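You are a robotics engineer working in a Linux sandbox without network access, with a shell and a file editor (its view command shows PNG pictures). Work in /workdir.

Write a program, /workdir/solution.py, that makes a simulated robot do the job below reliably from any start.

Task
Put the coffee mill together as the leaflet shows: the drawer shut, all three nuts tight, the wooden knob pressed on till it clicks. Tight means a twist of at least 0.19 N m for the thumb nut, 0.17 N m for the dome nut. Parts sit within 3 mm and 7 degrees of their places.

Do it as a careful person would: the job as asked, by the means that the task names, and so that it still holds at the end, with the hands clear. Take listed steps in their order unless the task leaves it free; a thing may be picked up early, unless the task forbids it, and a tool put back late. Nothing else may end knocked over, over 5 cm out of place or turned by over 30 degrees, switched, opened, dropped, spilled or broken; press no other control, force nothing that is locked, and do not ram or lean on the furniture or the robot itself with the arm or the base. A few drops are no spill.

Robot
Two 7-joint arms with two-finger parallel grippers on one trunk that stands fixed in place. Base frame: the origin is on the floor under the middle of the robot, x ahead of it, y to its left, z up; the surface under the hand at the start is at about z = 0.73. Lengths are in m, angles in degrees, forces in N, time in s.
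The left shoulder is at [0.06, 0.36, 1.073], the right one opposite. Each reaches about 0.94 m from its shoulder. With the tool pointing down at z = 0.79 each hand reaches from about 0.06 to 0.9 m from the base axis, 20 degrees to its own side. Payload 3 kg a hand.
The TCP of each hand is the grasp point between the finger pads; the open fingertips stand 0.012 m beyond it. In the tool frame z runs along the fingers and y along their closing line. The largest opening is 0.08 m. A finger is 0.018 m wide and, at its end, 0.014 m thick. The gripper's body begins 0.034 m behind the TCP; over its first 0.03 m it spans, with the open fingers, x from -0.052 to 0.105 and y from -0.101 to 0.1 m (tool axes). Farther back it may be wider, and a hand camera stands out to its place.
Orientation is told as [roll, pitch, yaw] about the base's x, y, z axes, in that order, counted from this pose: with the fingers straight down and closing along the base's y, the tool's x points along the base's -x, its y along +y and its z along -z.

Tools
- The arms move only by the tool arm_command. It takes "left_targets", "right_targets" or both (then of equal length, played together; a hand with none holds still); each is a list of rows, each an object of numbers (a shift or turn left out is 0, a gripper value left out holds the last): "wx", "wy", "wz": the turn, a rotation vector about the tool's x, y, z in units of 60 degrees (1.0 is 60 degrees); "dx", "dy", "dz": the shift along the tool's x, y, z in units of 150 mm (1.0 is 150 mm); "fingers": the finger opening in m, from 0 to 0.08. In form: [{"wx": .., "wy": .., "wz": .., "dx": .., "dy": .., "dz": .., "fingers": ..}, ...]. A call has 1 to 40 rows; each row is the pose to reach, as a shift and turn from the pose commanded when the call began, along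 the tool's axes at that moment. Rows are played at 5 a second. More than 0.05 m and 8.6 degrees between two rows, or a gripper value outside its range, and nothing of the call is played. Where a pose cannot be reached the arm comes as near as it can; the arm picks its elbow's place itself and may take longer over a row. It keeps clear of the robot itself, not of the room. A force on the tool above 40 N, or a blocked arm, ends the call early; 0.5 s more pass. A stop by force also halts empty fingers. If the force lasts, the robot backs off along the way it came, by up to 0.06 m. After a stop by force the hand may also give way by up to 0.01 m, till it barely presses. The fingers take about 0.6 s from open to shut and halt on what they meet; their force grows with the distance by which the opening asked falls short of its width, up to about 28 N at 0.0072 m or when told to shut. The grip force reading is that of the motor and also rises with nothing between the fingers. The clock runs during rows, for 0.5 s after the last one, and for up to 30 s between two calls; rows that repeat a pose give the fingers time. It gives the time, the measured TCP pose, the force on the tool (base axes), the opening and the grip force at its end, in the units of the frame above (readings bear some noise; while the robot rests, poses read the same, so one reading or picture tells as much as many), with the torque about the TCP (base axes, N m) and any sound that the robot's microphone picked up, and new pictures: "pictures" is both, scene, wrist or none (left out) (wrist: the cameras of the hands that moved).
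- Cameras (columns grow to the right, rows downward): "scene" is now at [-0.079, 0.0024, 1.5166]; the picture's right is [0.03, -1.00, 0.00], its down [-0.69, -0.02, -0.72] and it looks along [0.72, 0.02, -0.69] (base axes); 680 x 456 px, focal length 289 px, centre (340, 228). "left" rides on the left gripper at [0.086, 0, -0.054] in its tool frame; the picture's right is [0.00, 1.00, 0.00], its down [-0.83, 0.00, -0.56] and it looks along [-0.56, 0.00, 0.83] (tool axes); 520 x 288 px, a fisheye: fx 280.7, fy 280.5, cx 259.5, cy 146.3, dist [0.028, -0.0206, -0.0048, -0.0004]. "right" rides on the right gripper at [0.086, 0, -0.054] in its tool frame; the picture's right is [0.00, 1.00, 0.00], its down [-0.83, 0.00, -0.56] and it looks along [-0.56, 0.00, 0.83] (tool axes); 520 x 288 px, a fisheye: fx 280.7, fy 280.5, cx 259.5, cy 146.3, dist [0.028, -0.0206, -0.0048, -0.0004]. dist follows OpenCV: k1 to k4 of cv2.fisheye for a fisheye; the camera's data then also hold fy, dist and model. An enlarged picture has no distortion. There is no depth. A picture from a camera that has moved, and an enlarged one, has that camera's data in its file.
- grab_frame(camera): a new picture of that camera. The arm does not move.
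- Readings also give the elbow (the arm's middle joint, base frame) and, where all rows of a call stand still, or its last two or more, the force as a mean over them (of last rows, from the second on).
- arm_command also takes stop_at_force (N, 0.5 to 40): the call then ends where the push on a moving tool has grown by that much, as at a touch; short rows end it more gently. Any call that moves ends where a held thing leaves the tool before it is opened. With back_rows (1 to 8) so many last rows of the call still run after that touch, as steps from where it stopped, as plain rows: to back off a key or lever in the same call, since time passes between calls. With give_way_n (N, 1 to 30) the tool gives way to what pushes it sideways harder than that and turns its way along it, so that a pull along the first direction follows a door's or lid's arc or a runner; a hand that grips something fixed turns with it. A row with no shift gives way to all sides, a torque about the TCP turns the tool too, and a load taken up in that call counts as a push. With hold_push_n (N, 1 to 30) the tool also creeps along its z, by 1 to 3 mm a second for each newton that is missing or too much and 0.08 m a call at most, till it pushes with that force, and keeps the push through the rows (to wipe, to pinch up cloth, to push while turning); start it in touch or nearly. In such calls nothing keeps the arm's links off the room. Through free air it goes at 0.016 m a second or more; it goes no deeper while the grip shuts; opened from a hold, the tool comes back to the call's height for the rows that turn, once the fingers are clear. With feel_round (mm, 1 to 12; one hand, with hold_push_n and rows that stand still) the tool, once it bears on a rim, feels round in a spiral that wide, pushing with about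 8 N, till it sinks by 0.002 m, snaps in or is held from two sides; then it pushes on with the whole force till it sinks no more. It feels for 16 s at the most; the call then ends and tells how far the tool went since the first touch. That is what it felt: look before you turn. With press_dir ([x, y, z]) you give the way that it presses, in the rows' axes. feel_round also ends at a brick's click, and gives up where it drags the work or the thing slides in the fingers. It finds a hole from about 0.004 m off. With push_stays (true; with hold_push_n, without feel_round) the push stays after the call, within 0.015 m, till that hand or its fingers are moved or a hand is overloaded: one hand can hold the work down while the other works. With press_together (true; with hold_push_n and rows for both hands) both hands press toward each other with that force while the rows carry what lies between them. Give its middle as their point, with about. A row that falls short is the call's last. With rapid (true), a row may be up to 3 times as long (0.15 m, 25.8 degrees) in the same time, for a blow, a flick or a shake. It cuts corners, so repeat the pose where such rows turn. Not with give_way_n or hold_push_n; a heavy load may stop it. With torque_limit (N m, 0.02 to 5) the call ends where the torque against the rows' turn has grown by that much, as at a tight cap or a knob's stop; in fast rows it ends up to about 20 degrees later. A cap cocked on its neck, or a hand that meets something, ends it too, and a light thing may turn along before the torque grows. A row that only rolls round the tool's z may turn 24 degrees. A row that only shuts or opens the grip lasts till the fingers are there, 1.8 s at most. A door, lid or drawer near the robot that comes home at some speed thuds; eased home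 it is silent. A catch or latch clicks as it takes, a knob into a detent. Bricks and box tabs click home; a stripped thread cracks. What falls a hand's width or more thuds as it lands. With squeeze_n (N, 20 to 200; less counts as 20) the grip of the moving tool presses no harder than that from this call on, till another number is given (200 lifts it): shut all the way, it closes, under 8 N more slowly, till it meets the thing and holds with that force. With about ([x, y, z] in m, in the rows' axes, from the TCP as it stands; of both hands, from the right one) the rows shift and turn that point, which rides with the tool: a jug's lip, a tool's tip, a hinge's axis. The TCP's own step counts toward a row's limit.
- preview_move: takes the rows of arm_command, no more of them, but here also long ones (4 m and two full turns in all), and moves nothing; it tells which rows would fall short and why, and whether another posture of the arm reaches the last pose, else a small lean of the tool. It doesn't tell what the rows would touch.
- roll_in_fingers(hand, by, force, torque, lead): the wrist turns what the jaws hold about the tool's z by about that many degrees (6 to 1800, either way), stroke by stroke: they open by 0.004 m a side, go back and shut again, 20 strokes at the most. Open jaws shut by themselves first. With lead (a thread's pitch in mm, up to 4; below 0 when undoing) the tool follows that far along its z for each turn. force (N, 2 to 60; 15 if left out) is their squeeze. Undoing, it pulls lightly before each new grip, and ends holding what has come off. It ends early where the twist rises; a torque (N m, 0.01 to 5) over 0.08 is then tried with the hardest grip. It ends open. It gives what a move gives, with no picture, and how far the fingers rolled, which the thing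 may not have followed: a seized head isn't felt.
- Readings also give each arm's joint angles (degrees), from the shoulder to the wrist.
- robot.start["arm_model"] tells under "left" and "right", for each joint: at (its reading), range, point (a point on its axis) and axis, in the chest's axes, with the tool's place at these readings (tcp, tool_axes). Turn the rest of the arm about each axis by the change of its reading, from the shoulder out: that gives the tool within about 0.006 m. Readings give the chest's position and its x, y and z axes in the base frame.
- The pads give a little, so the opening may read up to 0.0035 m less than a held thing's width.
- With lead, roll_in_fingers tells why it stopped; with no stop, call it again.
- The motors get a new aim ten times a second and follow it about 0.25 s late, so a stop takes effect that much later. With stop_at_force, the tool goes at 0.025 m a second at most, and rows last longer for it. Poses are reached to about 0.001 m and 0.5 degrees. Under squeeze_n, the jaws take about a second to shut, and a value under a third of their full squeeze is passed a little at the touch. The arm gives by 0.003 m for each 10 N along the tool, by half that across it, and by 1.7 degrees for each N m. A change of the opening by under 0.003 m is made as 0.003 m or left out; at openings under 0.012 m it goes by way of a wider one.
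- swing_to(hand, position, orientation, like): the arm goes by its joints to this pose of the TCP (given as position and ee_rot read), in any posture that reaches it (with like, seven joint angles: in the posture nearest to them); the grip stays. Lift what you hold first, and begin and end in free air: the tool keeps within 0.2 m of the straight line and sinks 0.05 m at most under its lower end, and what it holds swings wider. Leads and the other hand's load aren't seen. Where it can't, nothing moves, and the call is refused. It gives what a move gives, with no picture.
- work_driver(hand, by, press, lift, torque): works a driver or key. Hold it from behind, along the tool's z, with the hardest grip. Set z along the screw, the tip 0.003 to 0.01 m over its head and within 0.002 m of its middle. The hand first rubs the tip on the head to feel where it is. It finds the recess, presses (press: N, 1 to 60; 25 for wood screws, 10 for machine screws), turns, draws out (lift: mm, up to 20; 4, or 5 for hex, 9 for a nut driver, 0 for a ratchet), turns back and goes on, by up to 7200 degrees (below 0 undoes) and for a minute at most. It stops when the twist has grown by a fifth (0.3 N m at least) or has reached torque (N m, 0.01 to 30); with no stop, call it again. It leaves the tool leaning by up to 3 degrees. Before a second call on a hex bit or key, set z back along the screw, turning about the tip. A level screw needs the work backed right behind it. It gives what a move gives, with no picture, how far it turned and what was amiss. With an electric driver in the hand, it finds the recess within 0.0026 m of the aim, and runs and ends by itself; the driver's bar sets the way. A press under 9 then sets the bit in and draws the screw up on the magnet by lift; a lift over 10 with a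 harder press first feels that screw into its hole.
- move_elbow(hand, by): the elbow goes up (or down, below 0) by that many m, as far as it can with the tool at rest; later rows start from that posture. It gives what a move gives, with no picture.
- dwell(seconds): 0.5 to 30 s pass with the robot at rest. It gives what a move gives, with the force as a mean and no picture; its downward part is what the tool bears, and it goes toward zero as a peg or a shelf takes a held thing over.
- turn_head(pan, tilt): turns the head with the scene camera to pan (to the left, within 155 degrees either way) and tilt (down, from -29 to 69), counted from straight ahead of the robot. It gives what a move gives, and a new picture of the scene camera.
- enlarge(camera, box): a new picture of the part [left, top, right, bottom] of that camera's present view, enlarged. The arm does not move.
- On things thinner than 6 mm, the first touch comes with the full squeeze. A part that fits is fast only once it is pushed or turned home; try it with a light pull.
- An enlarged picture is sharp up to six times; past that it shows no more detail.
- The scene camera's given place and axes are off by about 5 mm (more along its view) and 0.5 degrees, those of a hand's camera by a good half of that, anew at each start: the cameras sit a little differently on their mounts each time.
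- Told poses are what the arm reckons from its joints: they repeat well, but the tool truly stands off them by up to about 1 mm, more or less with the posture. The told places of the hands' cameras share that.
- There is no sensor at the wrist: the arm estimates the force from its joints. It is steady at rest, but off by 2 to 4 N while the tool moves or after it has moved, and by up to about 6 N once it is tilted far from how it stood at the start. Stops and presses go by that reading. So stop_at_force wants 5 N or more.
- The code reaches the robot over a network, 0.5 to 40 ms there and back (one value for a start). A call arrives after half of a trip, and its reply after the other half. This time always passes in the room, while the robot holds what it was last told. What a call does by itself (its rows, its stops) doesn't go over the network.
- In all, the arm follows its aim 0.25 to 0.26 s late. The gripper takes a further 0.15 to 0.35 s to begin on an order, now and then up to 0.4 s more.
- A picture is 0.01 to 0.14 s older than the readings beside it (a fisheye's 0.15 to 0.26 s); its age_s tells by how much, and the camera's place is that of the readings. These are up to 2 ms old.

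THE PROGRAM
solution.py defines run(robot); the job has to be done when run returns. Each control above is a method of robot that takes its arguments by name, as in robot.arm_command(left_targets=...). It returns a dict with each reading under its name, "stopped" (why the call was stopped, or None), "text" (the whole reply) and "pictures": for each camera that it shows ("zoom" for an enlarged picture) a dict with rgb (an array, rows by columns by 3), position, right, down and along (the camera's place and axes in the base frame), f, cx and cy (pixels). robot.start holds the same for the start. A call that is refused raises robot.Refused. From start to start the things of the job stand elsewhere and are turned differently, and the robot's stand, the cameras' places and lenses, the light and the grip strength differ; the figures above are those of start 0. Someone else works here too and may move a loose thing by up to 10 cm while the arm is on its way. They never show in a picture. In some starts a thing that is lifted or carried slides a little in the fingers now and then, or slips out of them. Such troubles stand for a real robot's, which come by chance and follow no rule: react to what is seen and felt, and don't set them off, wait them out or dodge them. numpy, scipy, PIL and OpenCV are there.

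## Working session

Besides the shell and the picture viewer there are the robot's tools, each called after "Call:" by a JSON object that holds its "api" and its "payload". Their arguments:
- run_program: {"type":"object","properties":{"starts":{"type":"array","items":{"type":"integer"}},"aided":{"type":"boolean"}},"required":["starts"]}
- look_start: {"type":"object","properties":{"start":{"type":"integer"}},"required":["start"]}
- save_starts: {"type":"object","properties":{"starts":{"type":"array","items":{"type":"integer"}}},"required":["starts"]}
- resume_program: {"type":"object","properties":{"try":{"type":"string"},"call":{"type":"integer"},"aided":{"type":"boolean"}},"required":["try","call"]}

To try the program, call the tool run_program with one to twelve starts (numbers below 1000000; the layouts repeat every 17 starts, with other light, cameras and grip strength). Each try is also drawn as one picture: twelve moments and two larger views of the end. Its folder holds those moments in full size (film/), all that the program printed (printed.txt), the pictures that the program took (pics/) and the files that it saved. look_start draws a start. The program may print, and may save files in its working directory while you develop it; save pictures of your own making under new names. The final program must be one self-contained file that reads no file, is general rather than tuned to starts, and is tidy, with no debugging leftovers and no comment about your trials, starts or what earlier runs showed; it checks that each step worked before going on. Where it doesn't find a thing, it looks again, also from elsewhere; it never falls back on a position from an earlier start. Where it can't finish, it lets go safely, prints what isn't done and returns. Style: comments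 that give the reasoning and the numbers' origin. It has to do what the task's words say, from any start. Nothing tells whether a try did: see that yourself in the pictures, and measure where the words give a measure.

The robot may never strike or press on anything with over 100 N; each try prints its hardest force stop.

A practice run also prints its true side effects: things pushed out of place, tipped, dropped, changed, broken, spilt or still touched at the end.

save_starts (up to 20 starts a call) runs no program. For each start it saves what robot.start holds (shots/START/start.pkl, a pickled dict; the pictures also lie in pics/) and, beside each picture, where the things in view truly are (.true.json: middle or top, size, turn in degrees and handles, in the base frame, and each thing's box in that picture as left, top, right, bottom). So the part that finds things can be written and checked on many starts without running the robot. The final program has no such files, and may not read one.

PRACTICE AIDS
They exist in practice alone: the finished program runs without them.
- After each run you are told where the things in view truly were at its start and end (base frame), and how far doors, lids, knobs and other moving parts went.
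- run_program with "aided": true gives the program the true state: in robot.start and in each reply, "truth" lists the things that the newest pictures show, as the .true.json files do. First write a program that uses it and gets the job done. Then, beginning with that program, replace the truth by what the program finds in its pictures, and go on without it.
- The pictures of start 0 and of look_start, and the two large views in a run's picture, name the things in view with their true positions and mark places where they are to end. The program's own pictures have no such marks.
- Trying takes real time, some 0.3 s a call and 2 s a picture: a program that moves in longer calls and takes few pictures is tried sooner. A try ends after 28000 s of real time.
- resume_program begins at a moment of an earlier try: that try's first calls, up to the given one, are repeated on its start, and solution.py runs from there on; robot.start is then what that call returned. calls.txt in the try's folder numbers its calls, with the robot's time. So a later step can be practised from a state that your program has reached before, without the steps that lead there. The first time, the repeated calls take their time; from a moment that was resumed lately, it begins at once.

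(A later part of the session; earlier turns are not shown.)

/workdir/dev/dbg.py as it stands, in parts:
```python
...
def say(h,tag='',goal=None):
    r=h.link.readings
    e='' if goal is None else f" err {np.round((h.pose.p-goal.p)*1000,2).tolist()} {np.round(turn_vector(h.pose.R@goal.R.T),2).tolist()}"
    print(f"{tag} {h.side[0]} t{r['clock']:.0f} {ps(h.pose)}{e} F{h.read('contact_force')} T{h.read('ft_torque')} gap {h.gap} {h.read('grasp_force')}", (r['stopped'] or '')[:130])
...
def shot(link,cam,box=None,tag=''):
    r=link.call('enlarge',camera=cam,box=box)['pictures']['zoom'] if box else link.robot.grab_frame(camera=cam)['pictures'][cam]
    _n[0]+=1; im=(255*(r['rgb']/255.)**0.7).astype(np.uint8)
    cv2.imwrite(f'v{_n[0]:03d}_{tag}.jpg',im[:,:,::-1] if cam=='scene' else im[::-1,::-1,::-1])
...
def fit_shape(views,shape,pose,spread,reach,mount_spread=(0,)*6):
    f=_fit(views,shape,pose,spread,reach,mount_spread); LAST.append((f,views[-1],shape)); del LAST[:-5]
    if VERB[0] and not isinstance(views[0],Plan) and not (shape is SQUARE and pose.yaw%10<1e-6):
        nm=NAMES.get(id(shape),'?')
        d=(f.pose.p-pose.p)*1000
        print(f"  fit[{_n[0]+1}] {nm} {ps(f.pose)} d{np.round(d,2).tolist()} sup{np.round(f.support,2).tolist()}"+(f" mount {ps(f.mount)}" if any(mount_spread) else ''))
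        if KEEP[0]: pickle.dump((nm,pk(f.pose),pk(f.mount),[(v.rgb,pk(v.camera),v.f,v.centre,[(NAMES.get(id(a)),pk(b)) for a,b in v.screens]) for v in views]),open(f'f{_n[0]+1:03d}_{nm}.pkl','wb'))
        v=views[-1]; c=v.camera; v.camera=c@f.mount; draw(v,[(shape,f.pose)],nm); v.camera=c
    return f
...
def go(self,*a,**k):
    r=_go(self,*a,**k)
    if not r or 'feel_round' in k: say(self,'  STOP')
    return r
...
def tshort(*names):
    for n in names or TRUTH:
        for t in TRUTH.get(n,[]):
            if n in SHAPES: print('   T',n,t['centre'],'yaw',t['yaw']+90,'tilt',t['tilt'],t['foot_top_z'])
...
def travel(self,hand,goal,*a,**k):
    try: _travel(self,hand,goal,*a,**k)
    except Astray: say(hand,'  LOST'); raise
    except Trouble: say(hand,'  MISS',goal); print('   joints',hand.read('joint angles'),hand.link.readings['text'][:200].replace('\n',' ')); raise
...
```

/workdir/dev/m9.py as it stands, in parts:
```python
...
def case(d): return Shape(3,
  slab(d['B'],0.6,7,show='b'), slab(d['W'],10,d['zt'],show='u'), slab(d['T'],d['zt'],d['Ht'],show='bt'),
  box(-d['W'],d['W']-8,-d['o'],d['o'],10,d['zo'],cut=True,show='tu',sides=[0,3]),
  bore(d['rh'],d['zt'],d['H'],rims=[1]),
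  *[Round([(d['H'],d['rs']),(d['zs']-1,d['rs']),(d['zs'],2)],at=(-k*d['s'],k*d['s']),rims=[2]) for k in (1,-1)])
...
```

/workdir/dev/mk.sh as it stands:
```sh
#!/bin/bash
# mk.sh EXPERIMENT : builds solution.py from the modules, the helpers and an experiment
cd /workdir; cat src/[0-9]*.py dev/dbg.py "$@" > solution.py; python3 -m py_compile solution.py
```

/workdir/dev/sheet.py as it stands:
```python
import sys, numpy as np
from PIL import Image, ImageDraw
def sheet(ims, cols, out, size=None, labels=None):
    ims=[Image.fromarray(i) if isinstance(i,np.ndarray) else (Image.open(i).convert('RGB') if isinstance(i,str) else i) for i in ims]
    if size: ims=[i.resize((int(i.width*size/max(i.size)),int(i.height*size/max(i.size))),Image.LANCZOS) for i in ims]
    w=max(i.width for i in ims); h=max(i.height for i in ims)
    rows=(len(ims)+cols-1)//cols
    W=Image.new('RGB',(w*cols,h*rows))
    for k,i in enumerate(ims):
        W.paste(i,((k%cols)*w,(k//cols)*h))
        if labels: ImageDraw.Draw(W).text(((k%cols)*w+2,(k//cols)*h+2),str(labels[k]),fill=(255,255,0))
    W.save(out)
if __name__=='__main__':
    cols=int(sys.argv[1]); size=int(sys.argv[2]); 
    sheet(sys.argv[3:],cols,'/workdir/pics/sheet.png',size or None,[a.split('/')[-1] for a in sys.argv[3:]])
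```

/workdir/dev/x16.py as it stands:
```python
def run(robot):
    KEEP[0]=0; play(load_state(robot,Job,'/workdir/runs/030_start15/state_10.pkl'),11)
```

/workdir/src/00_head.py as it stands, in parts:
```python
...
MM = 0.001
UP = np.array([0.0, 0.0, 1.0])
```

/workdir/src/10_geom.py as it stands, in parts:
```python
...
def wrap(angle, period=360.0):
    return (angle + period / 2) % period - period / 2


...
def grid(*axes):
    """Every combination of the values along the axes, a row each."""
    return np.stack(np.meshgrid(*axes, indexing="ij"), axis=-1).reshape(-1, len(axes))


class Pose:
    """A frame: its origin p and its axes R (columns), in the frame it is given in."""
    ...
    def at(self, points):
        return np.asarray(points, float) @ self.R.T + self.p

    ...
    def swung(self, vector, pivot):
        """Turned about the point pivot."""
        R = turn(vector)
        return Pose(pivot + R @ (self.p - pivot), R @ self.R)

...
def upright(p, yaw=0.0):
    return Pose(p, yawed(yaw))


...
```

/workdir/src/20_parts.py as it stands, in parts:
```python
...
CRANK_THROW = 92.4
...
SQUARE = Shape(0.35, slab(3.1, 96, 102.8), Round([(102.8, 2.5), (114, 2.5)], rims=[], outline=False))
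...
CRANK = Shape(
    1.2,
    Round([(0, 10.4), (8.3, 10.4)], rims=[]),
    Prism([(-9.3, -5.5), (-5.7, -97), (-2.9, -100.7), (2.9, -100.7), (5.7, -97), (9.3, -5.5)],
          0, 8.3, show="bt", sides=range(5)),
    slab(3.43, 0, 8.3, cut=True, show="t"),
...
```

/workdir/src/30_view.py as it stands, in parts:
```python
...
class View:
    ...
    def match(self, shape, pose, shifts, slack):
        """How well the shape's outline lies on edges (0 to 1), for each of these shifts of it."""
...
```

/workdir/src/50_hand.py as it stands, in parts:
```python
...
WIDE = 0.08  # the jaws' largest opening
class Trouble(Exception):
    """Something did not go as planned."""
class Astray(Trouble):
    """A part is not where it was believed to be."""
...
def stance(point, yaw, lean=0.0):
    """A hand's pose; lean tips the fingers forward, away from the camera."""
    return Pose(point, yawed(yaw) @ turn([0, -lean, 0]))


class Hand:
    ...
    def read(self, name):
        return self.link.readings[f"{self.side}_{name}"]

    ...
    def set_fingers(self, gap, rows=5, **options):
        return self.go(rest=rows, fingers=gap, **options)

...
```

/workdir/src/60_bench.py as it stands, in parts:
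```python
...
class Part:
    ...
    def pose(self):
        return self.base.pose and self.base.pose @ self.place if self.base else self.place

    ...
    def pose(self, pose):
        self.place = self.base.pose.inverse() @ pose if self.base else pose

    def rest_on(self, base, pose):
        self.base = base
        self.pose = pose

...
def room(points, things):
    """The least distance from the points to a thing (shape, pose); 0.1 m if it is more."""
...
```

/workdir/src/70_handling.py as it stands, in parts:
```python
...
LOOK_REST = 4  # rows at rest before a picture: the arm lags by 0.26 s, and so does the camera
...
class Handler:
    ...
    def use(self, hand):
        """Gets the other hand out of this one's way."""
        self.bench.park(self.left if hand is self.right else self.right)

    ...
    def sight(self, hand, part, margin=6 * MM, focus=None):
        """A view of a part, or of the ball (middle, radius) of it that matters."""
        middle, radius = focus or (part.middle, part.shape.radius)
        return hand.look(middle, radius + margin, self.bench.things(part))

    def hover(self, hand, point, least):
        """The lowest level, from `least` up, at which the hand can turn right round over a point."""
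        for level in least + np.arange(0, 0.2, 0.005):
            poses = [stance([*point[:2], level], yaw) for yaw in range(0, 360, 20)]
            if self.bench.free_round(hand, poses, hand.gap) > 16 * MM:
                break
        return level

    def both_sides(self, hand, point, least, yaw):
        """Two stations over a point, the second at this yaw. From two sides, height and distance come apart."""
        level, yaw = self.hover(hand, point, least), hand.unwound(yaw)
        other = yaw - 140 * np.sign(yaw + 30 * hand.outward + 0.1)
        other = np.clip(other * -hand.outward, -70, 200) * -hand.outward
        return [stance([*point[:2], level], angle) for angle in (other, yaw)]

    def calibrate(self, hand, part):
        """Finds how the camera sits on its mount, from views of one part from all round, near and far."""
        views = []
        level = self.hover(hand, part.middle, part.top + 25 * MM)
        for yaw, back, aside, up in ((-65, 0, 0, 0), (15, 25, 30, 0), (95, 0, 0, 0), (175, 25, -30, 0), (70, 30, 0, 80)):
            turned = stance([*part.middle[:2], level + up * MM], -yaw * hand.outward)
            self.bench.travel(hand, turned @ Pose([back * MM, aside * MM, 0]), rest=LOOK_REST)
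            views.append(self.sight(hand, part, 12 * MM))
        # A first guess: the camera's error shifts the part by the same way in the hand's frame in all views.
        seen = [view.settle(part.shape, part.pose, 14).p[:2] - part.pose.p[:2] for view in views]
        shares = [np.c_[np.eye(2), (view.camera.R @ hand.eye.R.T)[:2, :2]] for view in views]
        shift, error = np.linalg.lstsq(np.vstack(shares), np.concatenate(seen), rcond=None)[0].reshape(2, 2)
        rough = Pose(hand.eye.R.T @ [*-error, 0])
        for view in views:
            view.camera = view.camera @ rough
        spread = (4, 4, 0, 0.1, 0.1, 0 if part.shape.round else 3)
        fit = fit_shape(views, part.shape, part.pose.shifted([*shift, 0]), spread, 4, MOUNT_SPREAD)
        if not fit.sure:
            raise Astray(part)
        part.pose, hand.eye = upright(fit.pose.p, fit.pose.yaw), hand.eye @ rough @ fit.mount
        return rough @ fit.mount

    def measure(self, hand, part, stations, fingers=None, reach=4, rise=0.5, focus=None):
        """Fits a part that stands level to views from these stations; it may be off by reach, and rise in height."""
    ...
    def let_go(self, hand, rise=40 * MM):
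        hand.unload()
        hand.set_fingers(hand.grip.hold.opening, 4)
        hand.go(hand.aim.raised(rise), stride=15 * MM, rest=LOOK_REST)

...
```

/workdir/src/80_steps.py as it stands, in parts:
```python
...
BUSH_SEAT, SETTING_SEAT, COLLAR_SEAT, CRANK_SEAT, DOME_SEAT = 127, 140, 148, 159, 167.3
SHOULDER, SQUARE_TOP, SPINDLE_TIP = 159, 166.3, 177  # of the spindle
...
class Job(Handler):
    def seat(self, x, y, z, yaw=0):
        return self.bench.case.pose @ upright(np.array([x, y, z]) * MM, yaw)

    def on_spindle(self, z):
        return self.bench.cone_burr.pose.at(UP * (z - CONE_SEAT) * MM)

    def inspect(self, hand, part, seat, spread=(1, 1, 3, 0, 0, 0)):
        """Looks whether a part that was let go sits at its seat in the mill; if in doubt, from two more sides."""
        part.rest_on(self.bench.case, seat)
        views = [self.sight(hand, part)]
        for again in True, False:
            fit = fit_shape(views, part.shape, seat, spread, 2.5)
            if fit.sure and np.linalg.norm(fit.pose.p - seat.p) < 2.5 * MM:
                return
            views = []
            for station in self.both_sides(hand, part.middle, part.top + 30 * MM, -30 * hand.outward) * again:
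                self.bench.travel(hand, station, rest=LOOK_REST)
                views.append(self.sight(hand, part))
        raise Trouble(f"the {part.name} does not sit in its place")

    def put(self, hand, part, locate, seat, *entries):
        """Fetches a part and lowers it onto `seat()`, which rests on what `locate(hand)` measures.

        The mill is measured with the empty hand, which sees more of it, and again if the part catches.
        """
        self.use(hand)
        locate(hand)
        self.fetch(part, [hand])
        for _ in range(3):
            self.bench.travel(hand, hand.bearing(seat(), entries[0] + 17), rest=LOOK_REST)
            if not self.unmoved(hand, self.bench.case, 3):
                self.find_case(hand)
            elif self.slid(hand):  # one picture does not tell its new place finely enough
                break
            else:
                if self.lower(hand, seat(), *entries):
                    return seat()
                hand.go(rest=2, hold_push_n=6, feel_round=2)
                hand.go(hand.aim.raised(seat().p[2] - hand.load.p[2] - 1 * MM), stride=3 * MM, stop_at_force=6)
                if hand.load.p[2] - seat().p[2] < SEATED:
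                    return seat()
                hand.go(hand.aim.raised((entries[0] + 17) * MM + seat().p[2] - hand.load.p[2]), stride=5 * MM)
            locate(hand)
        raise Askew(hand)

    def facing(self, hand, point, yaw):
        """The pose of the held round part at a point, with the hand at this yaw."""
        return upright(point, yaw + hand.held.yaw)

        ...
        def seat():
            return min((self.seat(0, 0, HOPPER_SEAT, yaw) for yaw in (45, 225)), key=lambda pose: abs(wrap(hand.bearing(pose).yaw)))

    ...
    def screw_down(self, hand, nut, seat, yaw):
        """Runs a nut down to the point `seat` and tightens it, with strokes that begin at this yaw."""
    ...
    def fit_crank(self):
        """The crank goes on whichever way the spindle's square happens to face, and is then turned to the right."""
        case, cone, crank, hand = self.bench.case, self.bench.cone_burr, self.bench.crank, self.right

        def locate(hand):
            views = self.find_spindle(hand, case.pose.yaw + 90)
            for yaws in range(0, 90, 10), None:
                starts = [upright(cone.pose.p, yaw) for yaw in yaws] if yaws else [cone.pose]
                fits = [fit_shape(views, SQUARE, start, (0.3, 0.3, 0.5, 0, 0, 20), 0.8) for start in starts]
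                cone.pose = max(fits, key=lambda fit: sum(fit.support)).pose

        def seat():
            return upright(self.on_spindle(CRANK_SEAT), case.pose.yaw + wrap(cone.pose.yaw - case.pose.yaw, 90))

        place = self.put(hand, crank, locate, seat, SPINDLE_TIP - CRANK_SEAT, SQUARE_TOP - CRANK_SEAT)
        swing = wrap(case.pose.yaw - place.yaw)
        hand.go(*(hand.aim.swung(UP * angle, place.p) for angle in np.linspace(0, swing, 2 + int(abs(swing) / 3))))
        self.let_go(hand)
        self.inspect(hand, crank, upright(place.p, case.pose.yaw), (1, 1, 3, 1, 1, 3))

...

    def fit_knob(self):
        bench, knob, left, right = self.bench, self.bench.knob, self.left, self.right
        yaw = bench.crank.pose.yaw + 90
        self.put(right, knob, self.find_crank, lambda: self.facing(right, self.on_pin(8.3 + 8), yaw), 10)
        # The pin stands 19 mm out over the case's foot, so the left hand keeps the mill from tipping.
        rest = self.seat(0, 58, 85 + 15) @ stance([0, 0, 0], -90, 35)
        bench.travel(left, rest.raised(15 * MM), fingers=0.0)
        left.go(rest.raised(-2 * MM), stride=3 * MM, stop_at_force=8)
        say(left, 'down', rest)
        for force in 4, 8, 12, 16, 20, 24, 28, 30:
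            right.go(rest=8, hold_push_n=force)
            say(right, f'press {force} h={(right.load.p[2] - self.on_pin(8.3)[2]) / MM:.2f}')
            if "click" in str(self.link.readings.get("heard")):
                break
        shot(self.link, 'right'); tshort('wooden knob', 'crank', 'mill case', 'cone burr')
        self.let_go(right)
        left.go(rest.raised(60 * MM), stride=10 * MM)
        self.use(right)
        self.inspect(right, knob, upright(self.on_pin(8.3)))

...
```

View /workdir/pics/sheet.png

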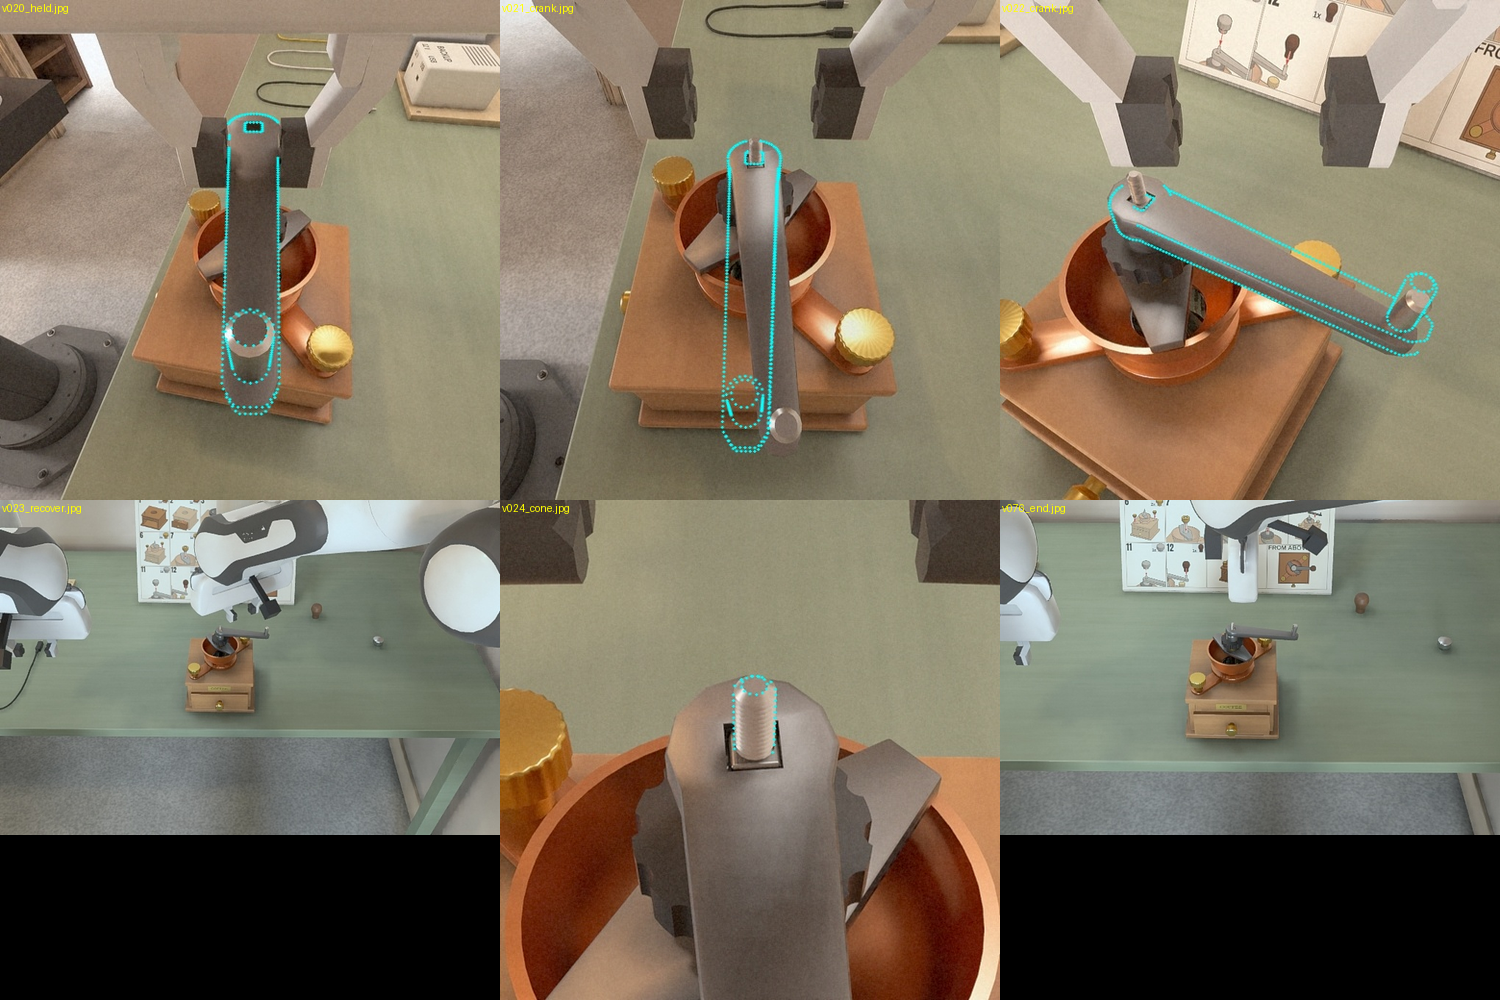

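```bash
cd /workdir; python3 - <<'E'
def sub(f,a,b):
    s=open(f).read(); assert s.count(a)==1,(f,a,s.count(a))
    open(f,'w').write(s.replace(a,b))
H='src/70_handling.py'
sub(H,'''    def hover(self''','''    def sights(self, hand, part, stations, fingers=None, focus=None):
        views = []
        for station in stations:
            self.bench.travel(hand, station, rest=LOOK_REST, fingers=fingers)
            views.append(self.sight(hand, part, focus=focus))
        return views

    def hover(self''')
sub(H,'''        views = []
        for station in stations:
            self.bench.travel(hand, station, rest=LOOK_REST, fingers=fingers)
            views.append(self.sight(hand, part, focus=focus))
        spread = (reach''','''        views = self.sights(hand, part, stations, fingers, focus)
        spread = (reach''')
S='src/80_steps.py'
s=open(S).read()
a=s.index("    def inspect"); b=s.index("    def put(")
s=s[:a]+'''    def inspect(self, hand, part, seat, spread=(1, 1, 3, 0, 0, 0)):
        """Looks whether a part that was let go sits at its seat in the mill; if in doubt, from two more sides."""
        def seated(views):
            fit = fit_shape(views, part.shape, seat, spread, 2.5)
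            return fit.sure and np.linalg.norm(fit.pose.p - seat.p) < 2.5 * MM

        part.rest_on(self.bench.case, seat)
        if not seated([self.sight(hand, part)]):
            stations = self.both_sides(hand, part.middle, part.top + 30 * MM, -30 * hand.outward)
            if not seated(self.sights(hand, part, stations)):
                raise Trouble(f"the {part.name} does not sit in its place")

'''+s[b:]
a=s.index("        place = self.put(hand, crank, locate"); b=s.index("    def fit_knob")
s=s[:a]+'''        if not crank.base:
            place = self.put(hand, crank, locate, seat, SPINDLE_TIP - CRANK_SEAT, SQUARE_TOP - CRANK_SEAT)
            swing = wrap(case.pose.yaw - place.yaw)
            hand.go(*(hand.aim.swung(UP * angle, place.p) for angle in np.linspace(0, swing, 2 + int(abs(swing) / 3))))
            self.let_go(hand)
            crank.rest_on(case, crank.pose)
        self.find_crank(hand)
        if np.linalg.norm(crank.pose.p - self.seat(0, 0, CRANK_SEAT + 1).p) > 4 * MM:
            raise Trouble("the crank does not sit in its place")

    def find_crank(self, hand):
        """Till the dome nut is tight, the crank hangs over the collar's edge by some 11 degrees."""
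        crank, hub = self.bench.crank, self.seat(0, 0, CRANK_SEAT).p
        stations = self.both_sides(hand, crank.middle, crank.top + 30 * MM, self.bench.case.pose.yaw + 90)
        views = self.sights(hand, crank, stations)
        guesses = [upright(hub, crank.pose.yaw + yaw) @ Pose().swung([droop, 0, 0], np.array([0, -9 * MM, 0]))
                   for yaw, droop in grid(np.arange(-20, 21, 2.5), np.arange(0, 14, 3))]
        shifts = grid([-2, 0, 2], [-2, 0, 2], [0]) * MM
        guess = max(guesses, key=lambda pose: sum(view.match(CRANK, pose, shifts, 1.2 * MM) for view in views).max())
        fit = fit_shape(views, CRANK, guess, (2, 2, 2, 2, 2, 2), 3)
        if not fit.sure:
            raise Astray(crank)
        crank.pose = fit.pose

    def fit_dome_nut(self):
        """The spindle turns freely, so the right hand holds the crank, and level, while the left one turns the nut."""
        bench, nut, crank, left, right = self.bench, self.bench.dome_nut, self.bench.crank, self.left, self.right
        if not nut.base:
            place = self.put(right, nut, self.find_spindle, lambda: self.facing(right, self.on_spindle(DOME_SEAT + 6), 30),
                             SPINDLE_TIP - DOME_SEAT - 6)
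            nut.rest_on(bench.case, place)
            self.let_go(right)
            shot(self.link, 'right'); tshort('dome nut', 'crank', 'mill case', 'cone burr')
        self.use(right)
        self.find_crank(right)
        # Leaning far out, the right hand leaves the left one room.
        grip = stance(np.array([0, -CRANK_THROW, 23]) * MM, 90, 60)
        bench.travel(right, crank.pose @ grip @ Pose(0.04 * UP), fingers=0.03)
        try:
            if right.go(crank.pose @ grip, stride=5 * MM, stop_at_force=10):
                right.set_fingers(0.0, 6)
            say(right, 'pin')
            if abs(right.gap - 7 * MM) > 3 * MM:
                raise Trouble("the right hand did not get hold of the crank's pin")
            crank.pose = self.seat(0, 0, CRANK_SEAT)
            right.go(crank.pose @ grip, stride=3 * MM)
            say(right, 'level'); shot(self.link, 'right'); tshort('dome nut', 'crank', 'mill case', 'cone burr')
            yaw = crank.pose.yaw - 45
            nut.pose = upright(self.seat(0, 0, 0).p + UP * (nut.pose.p[2] - bench.case.pose.p[2]))
            self.measure(left, nut, [stance(nut.pose.p + 0.05 * UP, yaw - back) for back in (90, 0)], WIDE, reach=2, rise=3)
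            self.screw_down(left, nut, np.array([*nut.pose.p[:2], self.seat(0, 0, DOME_SEAT).p[2]]), yaw)
            say(right, 'tight'); shot(self.link, 'scene', [280, 170, 400, 290]); tshort('dome nut', 'crank', 'mill case', 'cone burr')
        finally:
            right.set_fingers(0.03, 3)
            right.go(right.aim @ Pose(0.05 * UP), stride=10 * MM)
        bench.travel(left, stance(nut.pose.p + [-0.03, 0.2, 0.09], -90))
        self.use(right)
        self.find_crank(right)
        if crank.pose.tilt > 4:
            raise Trouble("the dome nut does not hold the crank level")
        self.inspect(right, nut, upright(crank.pose.at(8.3 * MM * UP)))

    def on_pin(self, z):
        """A point of the crank's pin, z mm over the crank's underside."""
        return self.bench.crank.pose.at(np.array([0, -CRANK_THROW, z]) * MM)

'''+s[b:]
open(S,'w').write(s)
sub('dev/dbg.py',"not (shape is SQUARE and pose.yaw%10<1e-6)","not (shape is SQUARE and abs(wrap(pose.yaw,10))<1e-6)")
E
dev/mk.sh dev/x16.py
```

```text
(no output)
```

Call:
{"api": "resume_program", "payload": {"try": "030_start15", "call": 471, "aided": true}}

```text
start 15: the program ran to its end; ended at 1445 s after 309 calls; force stops 1, the hardest at 44 N; side effects: mill knob is still touched; mill crank does not stay where it was left; mill case does not stay where it was left; mill wheel does not stay where it was left; mill dome does not stay where it was left; mill nut1 does not stay where it was left; picture: runs/032_start15/film.png
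truly, at the start (base frame, m): mill case middle [0.785, 0.012, 0.78], turned -89.0 degrees; mill drawer middle [0.661, 0.169, 0.753], turned -92.0 degrees; ring burr middle [0.631, -0.159, 0.742], turned -71.0 degrees; cone burr middle [0.645, -0.338, 0.787], turned -79.0 degrees; copper hopper middle [0.833, 0.21, 0.753], turned -97.0 degrees; brass bush middle [0.759, -0.093, 0.736], turned -109.0 degrees; setting ring middle [0.713, -0.262, 0.734], turned -68.0 degrees; steel collar middle [0.722, -0.352, 0.735], turned -103.0 degrees; crank middle [0.792, -0.224, 0.743], turned -114.0 degrees; thumb nut middle [0.606, 0.298, 0.741], turned -95.0 degrees; thumb nut middle [0.698, 0.326, 0.741], turned -65.0 degrees; dome nut middle [0.795, -0.338, 0.741], turned -121.0 degrees; wooden knob middle [0.902, -0.199, 0.75], turned -71.0 degrees
truly, at the end (base frame, m): mill case middle [0.609, -0.305, 0.805], turned -77.0 degrees; mill drawer middle [0.592, -0.311, 0.785], turned -77.0 degrees; ring burr middle [0.605, -0.305, 0.835], turned -48.0 degrees; cone burr middle [0.589, -0.304, 0.907], turned -31.0 degrees; copper hopper middle [0.601, -0.306, 0.862], turned 148.0 degrees; brass bush middle [0.596, -0.305, 0.892], turned -38.0 degrees; setting ring middle [0.591, -0.304, 0.901], turned -22.0 degrees; steel collar middle [0.587, -0.303, 0.909], turned -61.0 degrees; crank middle [0.603, -0.318, 0.972], turned -25.0 degrees; thumb nut middle [0.661, -0.343, 0.864], turned 114.0 degrees; thumb nut middle [0.542, -0.268, 0.846], turned -42.0 degrees; dome nut middle [0.563, -0.301, 0.959], turned -70.0 degrees; wooden knob middle [0.635, -0.335, 1.006], turned 46.0 degrees; black lead middle [0.656, 0.534, 0.732]
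                                                                                                                                                                                                                                                                                                                                                                                                                                                                                                                                                                                                                                                                                                                                                                                                                                                                                                                                                                                                                                                                                                                                                                                                                                                                                                                                                                                                                                                                                                                                                                                                                                                                                                                                                                                                                                                                                                                                                                                                                                                                                                                                                                                                                                                                                                                                                                
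SUMMARY False #11:893 #12:943 #13:998 #14:1278 [the wooden knob does not sit in its place] [the case was not where it should be] [a hand did not get where it was sent] AttributeError("'NoneType' object has no attribute 'yaw'")
```

```bash
cd /workdir; R=$(ls -d runs/* | tail -1); sed -n '/^#12/,$p' $R/printed.txt | cut -c1-200 | grep -v '^ *$' | head -90
```

```text
#12 fitting the crank
  fit[9] cone (651.13,39.61,793.07 r[0.0, 0.0, 3.76]) d[0.34, -0.2, 0.19] sup[0.7, 0.87]
  fit[10] cone (651.13,39.61,793.07 r[0.0, 0.0, 3.76]) d[0.34, -0.2, 0.19] sup[0.7, 0.87]
  fit[11] ? (651.02,39.54,793.30 r[0.0, 0.0, 7.93]) d[0.01, -0.02, 0.01] sup[0.59, 0.72]
  take crank right t950 (800.73,-203.72,743.50 r[0.0, 0.0, 65.66])
  fit[12] crank (810.42,-183.46,729.70 r[0.0, 0.0, -23.71]) d[-1.38, 0.22, -0.3] sup[0.93]
  fit[13] crank (810.41,-183.46,729.71 r[0.0, 0.0, -23.71]) d[0.61, 0.22, -0.29] sup[0.93]
  fit[14] crank (810.63,-183.25,729.34 r[0.0, 0.0, -23.74]) d[0.22, 0.21, -0.36] sup[0.91]
  taken gap 0.0182 44.1
  fit[15] case (650.87,39.49,729.07 r[0.0, 0.0, -0.84]) d[0.34, 0.08, -0.42] sup[0.85]
  load[16] crank (21.32,-0.10,-13.17 r[-0.2, 0.1, -90.31]) seen d [-0.22, -0.11, -0.0] [0.01, 0.56, -0.04] [0.82, 0.79, 0.82] across 0.40  gap 0.0182
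  lowered crank: -1.46 above, F [0.8, -0.5, -0.3]
  fit[17] crank (650.96,39.06,889.03 r[11.23, -0.28, 3.8]) d[0.42, -0.15, -1.33] sup[0.78, 0.82]
   T crank [0.653, -0.007, 0.894] yaw 4.0 tilt 11 [0.87, 0.917]
   T mill case [0.65, 0.04, 0.78] yaw -1.0 tilt 0 [0.73, 0.831]
== state 12 call 544 t 997.6 cpu 5
#13 tightening the dome nut
  fit[18] cone (651.17,37.95,793.35 r[0.0, 0.0, 7.93]) d[0.14, -0.59, 0.05] sup[0.86, 0.98]
  fit[19] cone (651.17,37.96,793.35 r[0.0, 0.0, 7.93]) d[0.14, -1.59, 0.05] sup[0.86, 0.98]
  take dome nut right t1007 (795.08,-340.01,749.00 r[0.0, 0.0, 31.56])
  fit[20] dome (795.15,-339.42,729.93 r[0.0, 0.0, 0.0]) d[1.07, -0.41, -0.07] sup[0.76, 0.81]
  fit[21] dome (795.15,-339.41,729.93 r[0.0, 0.0, 0.0]) d[0.07, 0.6, -0.07] sup[0.74, 0.82]
  fit[22] dome (796.74,-338.07,728.13 r[0.0, 0.0, 0.0]) d[1.59, 1.35, -1.8] sup[0.85]
  taken gap 0.0239 44.5
  fit[23] case (650.09,39.63,729.32 r[0.0, 0.0, -0.93]) d[-0.43, 0.22, -0.17] sup[1.0]
  load[24] dome nut (0.36,-0.03,-18.37 r[-0.03, -0.14, -31.7]) seen d [1.38, -0.25, -0.23] [-0.1, -1.84, -0.0] [0.92, 0.93, 0.83] across 0.94  gap 0.0239
  lowered dome nut: -1.52 above, F [-0.7, 0.1, -3.0]
   T dome nut [0.651, 0.038, 0.913] yaw -32.0 tilt 1 [0.901, 0.925]
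   T crank [0.654, -0.008, 0.893] yaw 4.0 tilt 11 [0.87, 0.917]
   T mill case [0.65, 0.04, 0.78] yaw -1.0 tilt 0 [0.73, 0.831]
   T cone burr [0.651, 0.039, 0.85] yaw 4.0 tilt 1 [0.793, 0.907]
  fit[26] crank (651.09,38.44,889.28 r[11.64, 0.13, 4.07]) d[0.54, -0.77, -1.08] sup[0.83, 0.84]
  elbow right [0.29, -0.29, 1.29] -> [0.28, -0.27, 1.3] 2.7s
pin r t1065 (657.80,-56.10,892.90 r[0.8, -71.7, 93.6]) F[0.9, 0.3, -0.8] T[0.3, 0.15, -0.19] gap 0.0068 44.0 
level r t1067 (649.70,-52.50,911.20 r[0.4, -60.2, 89.0]) F[1.0, 1.3, -3.3] T[0.25, 0.17, -0.18] gap 0.0068 44.1 
   T dome nut [0.65, 0.04, 0.913] yaw -34.0 tilt 0 [0.901, 0.924]
   T crank [0.649, -0.005, 0.902] yaw 0.0 tilt 0 [0.889, 0.916]
   T mill case [0.65, 0.04, 0.78] yaw -1.0 tilt 0 [0.73, 0.831]
   T cone burr [0.65, 0.04, 0.85] yaw 3.0 tilt 0 [0.793, 0.907]
  fit[28] dome (649.54,40.33,901.81 r[0.0, 0.0, 0.0]) d[0.01, -0.08, -0.32] sup[0.78, 0.91]
  fit[29] dome (649.54,40.33,901.81 r[0.0, 0.0, 0.0]) d[-0.99, 0.91, -0.32] sup[0.78, 0.91]
  fit[30] dome (649.91,40.42,901.62 r[0.0, 0.0, 0.0]) d[0.37, 0.09, -0.16] sup[0.81]
  fit[31] dome (649.57,40.14,900.91 r[0.0, 0.0, 0.0]) d[0.03, -0.19, 0.13] sup[0.87]
  fit[32] dome (649.58,40.16,900.13 r[0.0, 0.0, 0.0]) d[0.04, -0.17, 0.34] sup[0.84]
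  fit[33] dome (649.34,40.06,899.32 r[0.0, 0.0, 0.0]) d[-0.2, -0.27, 0.03] sup[0.85]
  fit[34] dome (649.35,40.05,898.42 r[0.0, 0.0, 0.0]) d[-0.19, -0.28, 0.13] sup[0.88]
  roll 80.0 None
  fit[35] case (649.68,40.35,729.40 r[0.0, 0.0, -0.87]) d[-0.85, 0.94, -0.09] sup[0.97]
  roll 80.0 None
  fit[36] case (649.51,40.35,729.41 r[0.0, 0.0, -0.89]) d[-1.01, 0.94, -0.08] sup[0.96]
  roll 80.0 None
  fit[37] case (649.70,40.28,729.49 r[0.0, 0.0, -0.89]) d[-0.83, 0.87, -0.0] sup[0.98]
  roll 80.0 None
  fit[38] case (649.60,40.01,729.46 r[0.0, 0.0, -0.88]) d[-0.93, 0.6, -0.03] sup[0.95]
  roll 80.0 None
  fit[39] case (649.68,40.24,729.38 r[0.0, 0.0, -0.9]) d[-0.85, 0.82, -0.1] sup[0.98]
  roll 80.0 None
  fit[40] case (649.58,40.28,729.40 r[0.0, 0.0, -0.9]) d[-0.95, 0.86, -0.08] sup[0.97]
  roll 80.0 None
  fit[41] case (649.63,40.28,729.54 r[0.0, 0.0, -0.87]) d[-0.9, 0.87, 0.05] sup[0.98]
  roll 80.0 None
  fit[42] case (649.60,40.27,729.51 r[0.0, 0.0, -0.87]) d[-0.93, 0.86, 0.03] sup[0.97]
  roll 80.0 None
  fit[43] case (649.57,40.26,729.46 r[0.0, 0.0, -0.88]) d[-0.96, 0.85, -0.03] sup[0.97]
  roll 80.0 None
  fit[44] case (649.81,39.94,729.42 r[0.0, 0.0, -0.9]) d[-0.72, 0.52, -0.07] sup[0.99]
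  roll 11.0 the twist at the wrist rose to the torque asked for
tight r t1259 (649.60,-52.10,911.10 r[-0.0, -59.9, 89.4]) F[0.8, 1.0, -3.0] T[0.35, 0.23, -0.07] gap 0.0068 44.0 
   T dome nut [0.651, 0.04, 0.908] yaw -46.0 tilt 0 [0.896, 0.92]
   T crank [0.65, -0.005, 0.902] yaw -1.0 tilt 0 [0.888, 0.915]
   T mill case [0.65, 0.04, 0.78] yaw -1.0 tilt 0 [0.73, 0.831]
   T cone burr [0.651, 0.04, 0.85] yaw -7.0 tilt 0 [0.793, 0.907]
  elbow right [0.28, -0.44, 1.3] -> [0.27, -0.37, 1.32] 1.3s
  fit[46] crank (651.44,38.94,887.64 r[1.01, -1.61, -1.1]) d[0.91, -0.47, -0.85] sup[0.87, 0.74]
  fit[47] dome (651.18,39.12,896.09 r[0.0, 0.0, 0.0]) d[-0.02, 0.32, 0.16] sup[0.89]
   T dome nut [0.65, 0.038, 0.908] yaw -46.0 tilt 1 [0.896, 0.92]
   T mill case [0.65, 0.04, 0.78] yaw -1.0 tilt 0 [0.73, 0.831]
== state 13 call 669 t 1278.5 cpu 12
#14 pressing the knob on
  fit[48] crank (651.38,38.90,887.44 r[0.95, -1.22, -1.12]) d[0.85, -0.51, -1.05] sup[0.86, 0.78]
  take wooden knob right t1288 (898.63,-200.25,764.91 r[0.0, 35.0, 175.73])
  fit[49] knob (902.87,-200.00,730.66 r[0.0, 0.0, 0.0]) d[0.81, 0.51, 0.66] sup[1.0]
  fit[50] knob (902.87,-200.00,730.65 r[0.0, 0.0, 0.0]) d[0.81, 0.51, 0.65] sup[1.0]
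  fit[51] knob (902.74,-200.01,731.58 r[0.0, 0.0, 0.0]) d[-0.13, -0.01, 0.92] sup[0.86]
  taken gap 0.0258 44.1
  load[52] wooden knob (17.24,0.00,-30.11 r[2.82, 35.1, -175.11]) seen d [-0.24, -0.34, 0.36] [-0.04, -0.1, -0.0] [1.0, 0.97, 0.96] across 0.41  gap 0.0258
  STOP r t1312 (766.60,-200.30,765.30 r[0.1, 35.2, 176.0]) F[2.3, -0.9, -0.7] T[0.13, 0.14, 0.02] gap 0.0258 44.1 stopped in row 8 (right hand): the force on the tool changed by as much as was asked; 
  lowered wooden knob: 0.76 above, F [2.3, -0.9, -0.7]
  take wooden knob right t1316 (769.86,-200.58,760.00 r[0.0, 0.0, 27.66])
  elbow right [0.36, -0.35, 1.19] -> [0.36, -0.33, 1.2] 1.0s
```

```bash
cd /workdir; R=runs/032_start15; sed -n '/^#14/,$p' $R/printed.txt | cut -c1-260 | grep -v '^ *$' | sed -n '12,60p'; ls $R | grep '^v' | tail -22 | tr '\n' ' '; ls -la --time-style=full-iso $R/v001* $R/v060* $R/film.png
```

```text
  elbow right [0.36, -0.35, 1.19] -> [0.36, -0.33, 1.2] 1.0s
  fit[53] knob (769.63,-200.41,730.02 r[0.0, 0.0, -0.06]) d[-0.23, 0.17, 0.02] sup[0.78, 0.8]
  fit[54] knob (769.63,-200.41,730.02 r[0.0, 0.0, -0.06]) d[-0.23, 0.17, 0.02] sup[0.78, 0.79]
  fit[55] knob (768.89,-200.85,730.75 r[0.0, 0.0, -0.06]) d[-0.74, -0.44, 0.73] sup[0.89]
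  taken gap 0.0258 43.7
  fit[56] case (651.25,39.83,729.30 r[0.0, 0.0, -0.91]) d[0.72, 0.42, -0.19] sup[0.94]
  load[57] wooden knob (-0.12,-0.10,-29.58 r[-0.27, 0.08, -27.96]) seen d [-0.2, -0.48, 0.5] [-0.47, -1.52, 0.0] [0.85, 0.72, 0.8] across 0.65  gap 0.0258
  lowered wooden knob: -1.48 above, F [0.2, -0.6, 0.5]
down l t1350 (650.80,97.10,829.60 r[-0.4, -35.2, -90.5]) err [-0.49, -0.31, 0.11] [-0.2, 0.33, 0.02] F[-1.9, 0.0, 2.4] T[-0.2, 0.02, 0.04] gap 0.0 33.7 
press 4 h=1.22 r t1352 (649.60,-54.50,925.00 r[0.1, -0.4, 88.9]) F[-0.3, -2.7, 3.9] T[0.0, 0.02, -0.06] gap 0.0258 43.8 
press 8 h=0.72 r t1354 (650.40,-55.00,924.50 r[0.0, -0.4, 88.9]) F[-0.1, -3.7, 8.9] T[0.02, 0.05, -0.05] gap 0.0258 43.9 
press 12 h=0.42 r t1356 (650.40,-55.20,924.20 r[-0.2, -0.5, 88.9]) F[-0.1, -3.8, 12.1] T[-0.01, 0.04, -0.02] gap 0.0258 44.1 
  KEY t1358.6 call 718 heard snap
press 16 h=-0.68 r t1359 (651.70,-55.10,923.10 r[-0.1, -0.5, 88.9]) F[-0.4, -5.6, 15.1] T[0.0, 0.2, 0.03] gap 0.0255 43.8 
press 20 h=-0.98 r t1361 (652.00,-55.30,922.80 r[-0.1, -0.6, 88.9]) F[-0.2, -6.4, 19.7] T[0.02, 0.27, 0.03] gap 0.0255 44.3 
press 24 h=-1.28 r t1363 (652.10,-55.90,922.50 r[-0.2, -0.8, 88.9]) F[-1.5, -7.6, 24.7] T[0.05, 0.32, 0.03] gap 0.0255 43.8 
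press 28 h=-1.58 r t1365 (653.20,-56.20,922.20 r[-0.4, -0.8, 88.9]) F[-1.3, -7.9, 27.6] T[0.05, 0.2, 0.04] gap 0.0258 43.9 
press 30 h=-1.77 r t1367 (653.50,-56.20,922.00 r[-0.7, -0.8, 88.8]) F[0.7, -7.3, 29.3] T[0.07, 0.08, -0.01] gap 0.0258 44.5 
   T wooden knob [0.653, -0.056, 0.913] yaw 79.0 tilt 1 [0.892, 0.933]
   T crank [0.652, -0.008, 0.899] yaw 2.0 tilt 3 [0.884, 0.915]
   T mill case [0.65, 0.04, 0.78] yaw -1.0 tilt 0 [0.73, 0.831]
   T cone burr [0.65, 0.039, 0.85] yaw -4.0 tilt 2 [0.792, 0.908]
  fit[59] knob (649.81,-53.80,894.25 r[0.0, 0.0, 0.0]) d[0.38, -0.19, 0.05] sup[0.49]
  fit[60] knob (649.97,-53.40,892.56 r[0.0, 0.0, 0.0]) d[0.54, 0.2, -1.64] sup[0.41, 0.51]
the wooden knob does not sit in its place; trying again
  RECOVER t1386 call 733
  fit[62] crank (651.05,37.24,889.35 r[4.31, -1.34, 3.18]) d[0.52, -2.13, -0.08] sup[0.87, 0.65]
  take wooden knob right t1399 (649.43,-53.61,924.20 r[0.0, 0.0, -17.53])
  fit[63] knob (654.72,-55.40,894.55 r[0.0, 0.0, 0.0]) d[-0.71, 0.21, 0.35] sup[0.73, 0.53]
  fit[64] knob (654.72,-55.40,894.55 r[0.0, 0.0, 0.0]) d[5.29, -1.79, 0.35] sup[0.72, 0.53]
  fit[65] knob (653.56,-55.14,895.65 r[0.0, 0.0, -0.0]) d[-1.16, 0.26, 1.1] sup[0.75]
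  taken gap 0.0258 44.0
  fit[66] case (650.19,39.25,729.50 r[0.0, 0.0, -0.67]) d[-0.34, -0.16, 0.01] sup[0.16]
  fit[67] case (655.36,30.63,729.48 r[0.0, 0.0, -0.81]) d[-1.16, -0.78, -0.0] sup[0.18, 0.16]
  fit[68] case (649.52,39.66,729.50 r[0.0, 0.0, -0.39]) d[-1.01, 0.25, 0.01] sup[0.18, 0.23]
the case was not where it should be; trying again
  RECOVER t1432 call 766
   T mill case [0.628, 0.125, 0.78] yaw 21.0 tilt 0 [0.73, 0.831]
  STOP r t1441 (629.60,-337.10,984.90 r[-0.4, -1.9, 29.2]) F[1.3, -0.4, -7.0] T[-0.13, -0.19, -0.18] gap 0.0262 43.9 stopped in row 24 (right hand): the force on the tool passed its limit at 44 N (the readings are from after the stop); the command
  MISS r t1441 (629.60,-337.10,984.90 r[-0.4, -1.9, 29.2]) err [9.6, -7.1, 154.9] [0.59, -1.85, -0.81] F[1.3, -0.4, -7.0] T[-0.13, -0.19, -0.18] gap 0.0262 43.9 stopped in row 24 (right hand): the force on the tool passed its limit at 44 N (the readings are fr
   joints [13.8, 8.6, -11.9, 121.7, 3.1, 48.1, -29.2] clock: 1441.2 left_position: [0.4801, 0.3301, 1.0293] left_ee_rot: [-0.1, 0.0, -0.1] left_contact_force: [0.4, -1.3, -2.0] left_ft_torque: [-0.03, 0.02, -0.01] left_finger_gap: 0.0312 left_grasp_force
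a hand did not get where it was sent; trying again
  RECOVER t1441 call 771
Traceback (most recent call last):
  File "solution.py", line 1889, in _play
    try: J.attempt(step)
         ~~~~~~~~~^^^^^^
  File "solution.py", line 1729, in attempt
    return step()
v051_knob.jpg v052_held.jpg v053_knob.jpg v054_knob.jpg v055_knob.jpg v056_case.jpg v057_held.jpg v058_.jpg v059_knob.jpg v060_knob.jpg v061_recover.jpg v062_crank.jpg v063_knob.jpg v064_knob.jpg v065_knob.jpg v066_case.jpg v067_case.jpg v068_case.jpg v069_recover.jpg v070_recover.jpg v071_fail.jpg v072_end.jpg -rw-r--r-- 1 agent agent 1327030 1970-01-01 00:00:00.000000000 +0000 runs/032_start15/film.png
-rw-r--r-- 1 agent agent   77592 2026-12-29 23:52:15.715988423 +0000 runs/032_start15/v001_cone.jpg
-rw-r--r-- 1 agent agent   73782 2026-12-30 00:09:50.407753108 +0000 runs/032_start15/v060_knob.jpg
```

```bash
cd /workdir; R=runs/032_start15; grep -E " 127[0-9]\.. s| 128[0-2]\.. s" $R/calls.txt; python3 dev/sheet.py 3 500 $R/v025_.jpg $R/v027_.jpg $R/v045_.jpg $R/v058_.jpg $R/v060_knob.jpg $R/v062_crank.jpg
```

```text
667 1275.7 s arm_command
668 1275.7 s enlarge
669 1278.5 s arm_command
670 1278.5 s enlarge
671 1279.3 s enlarge
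```

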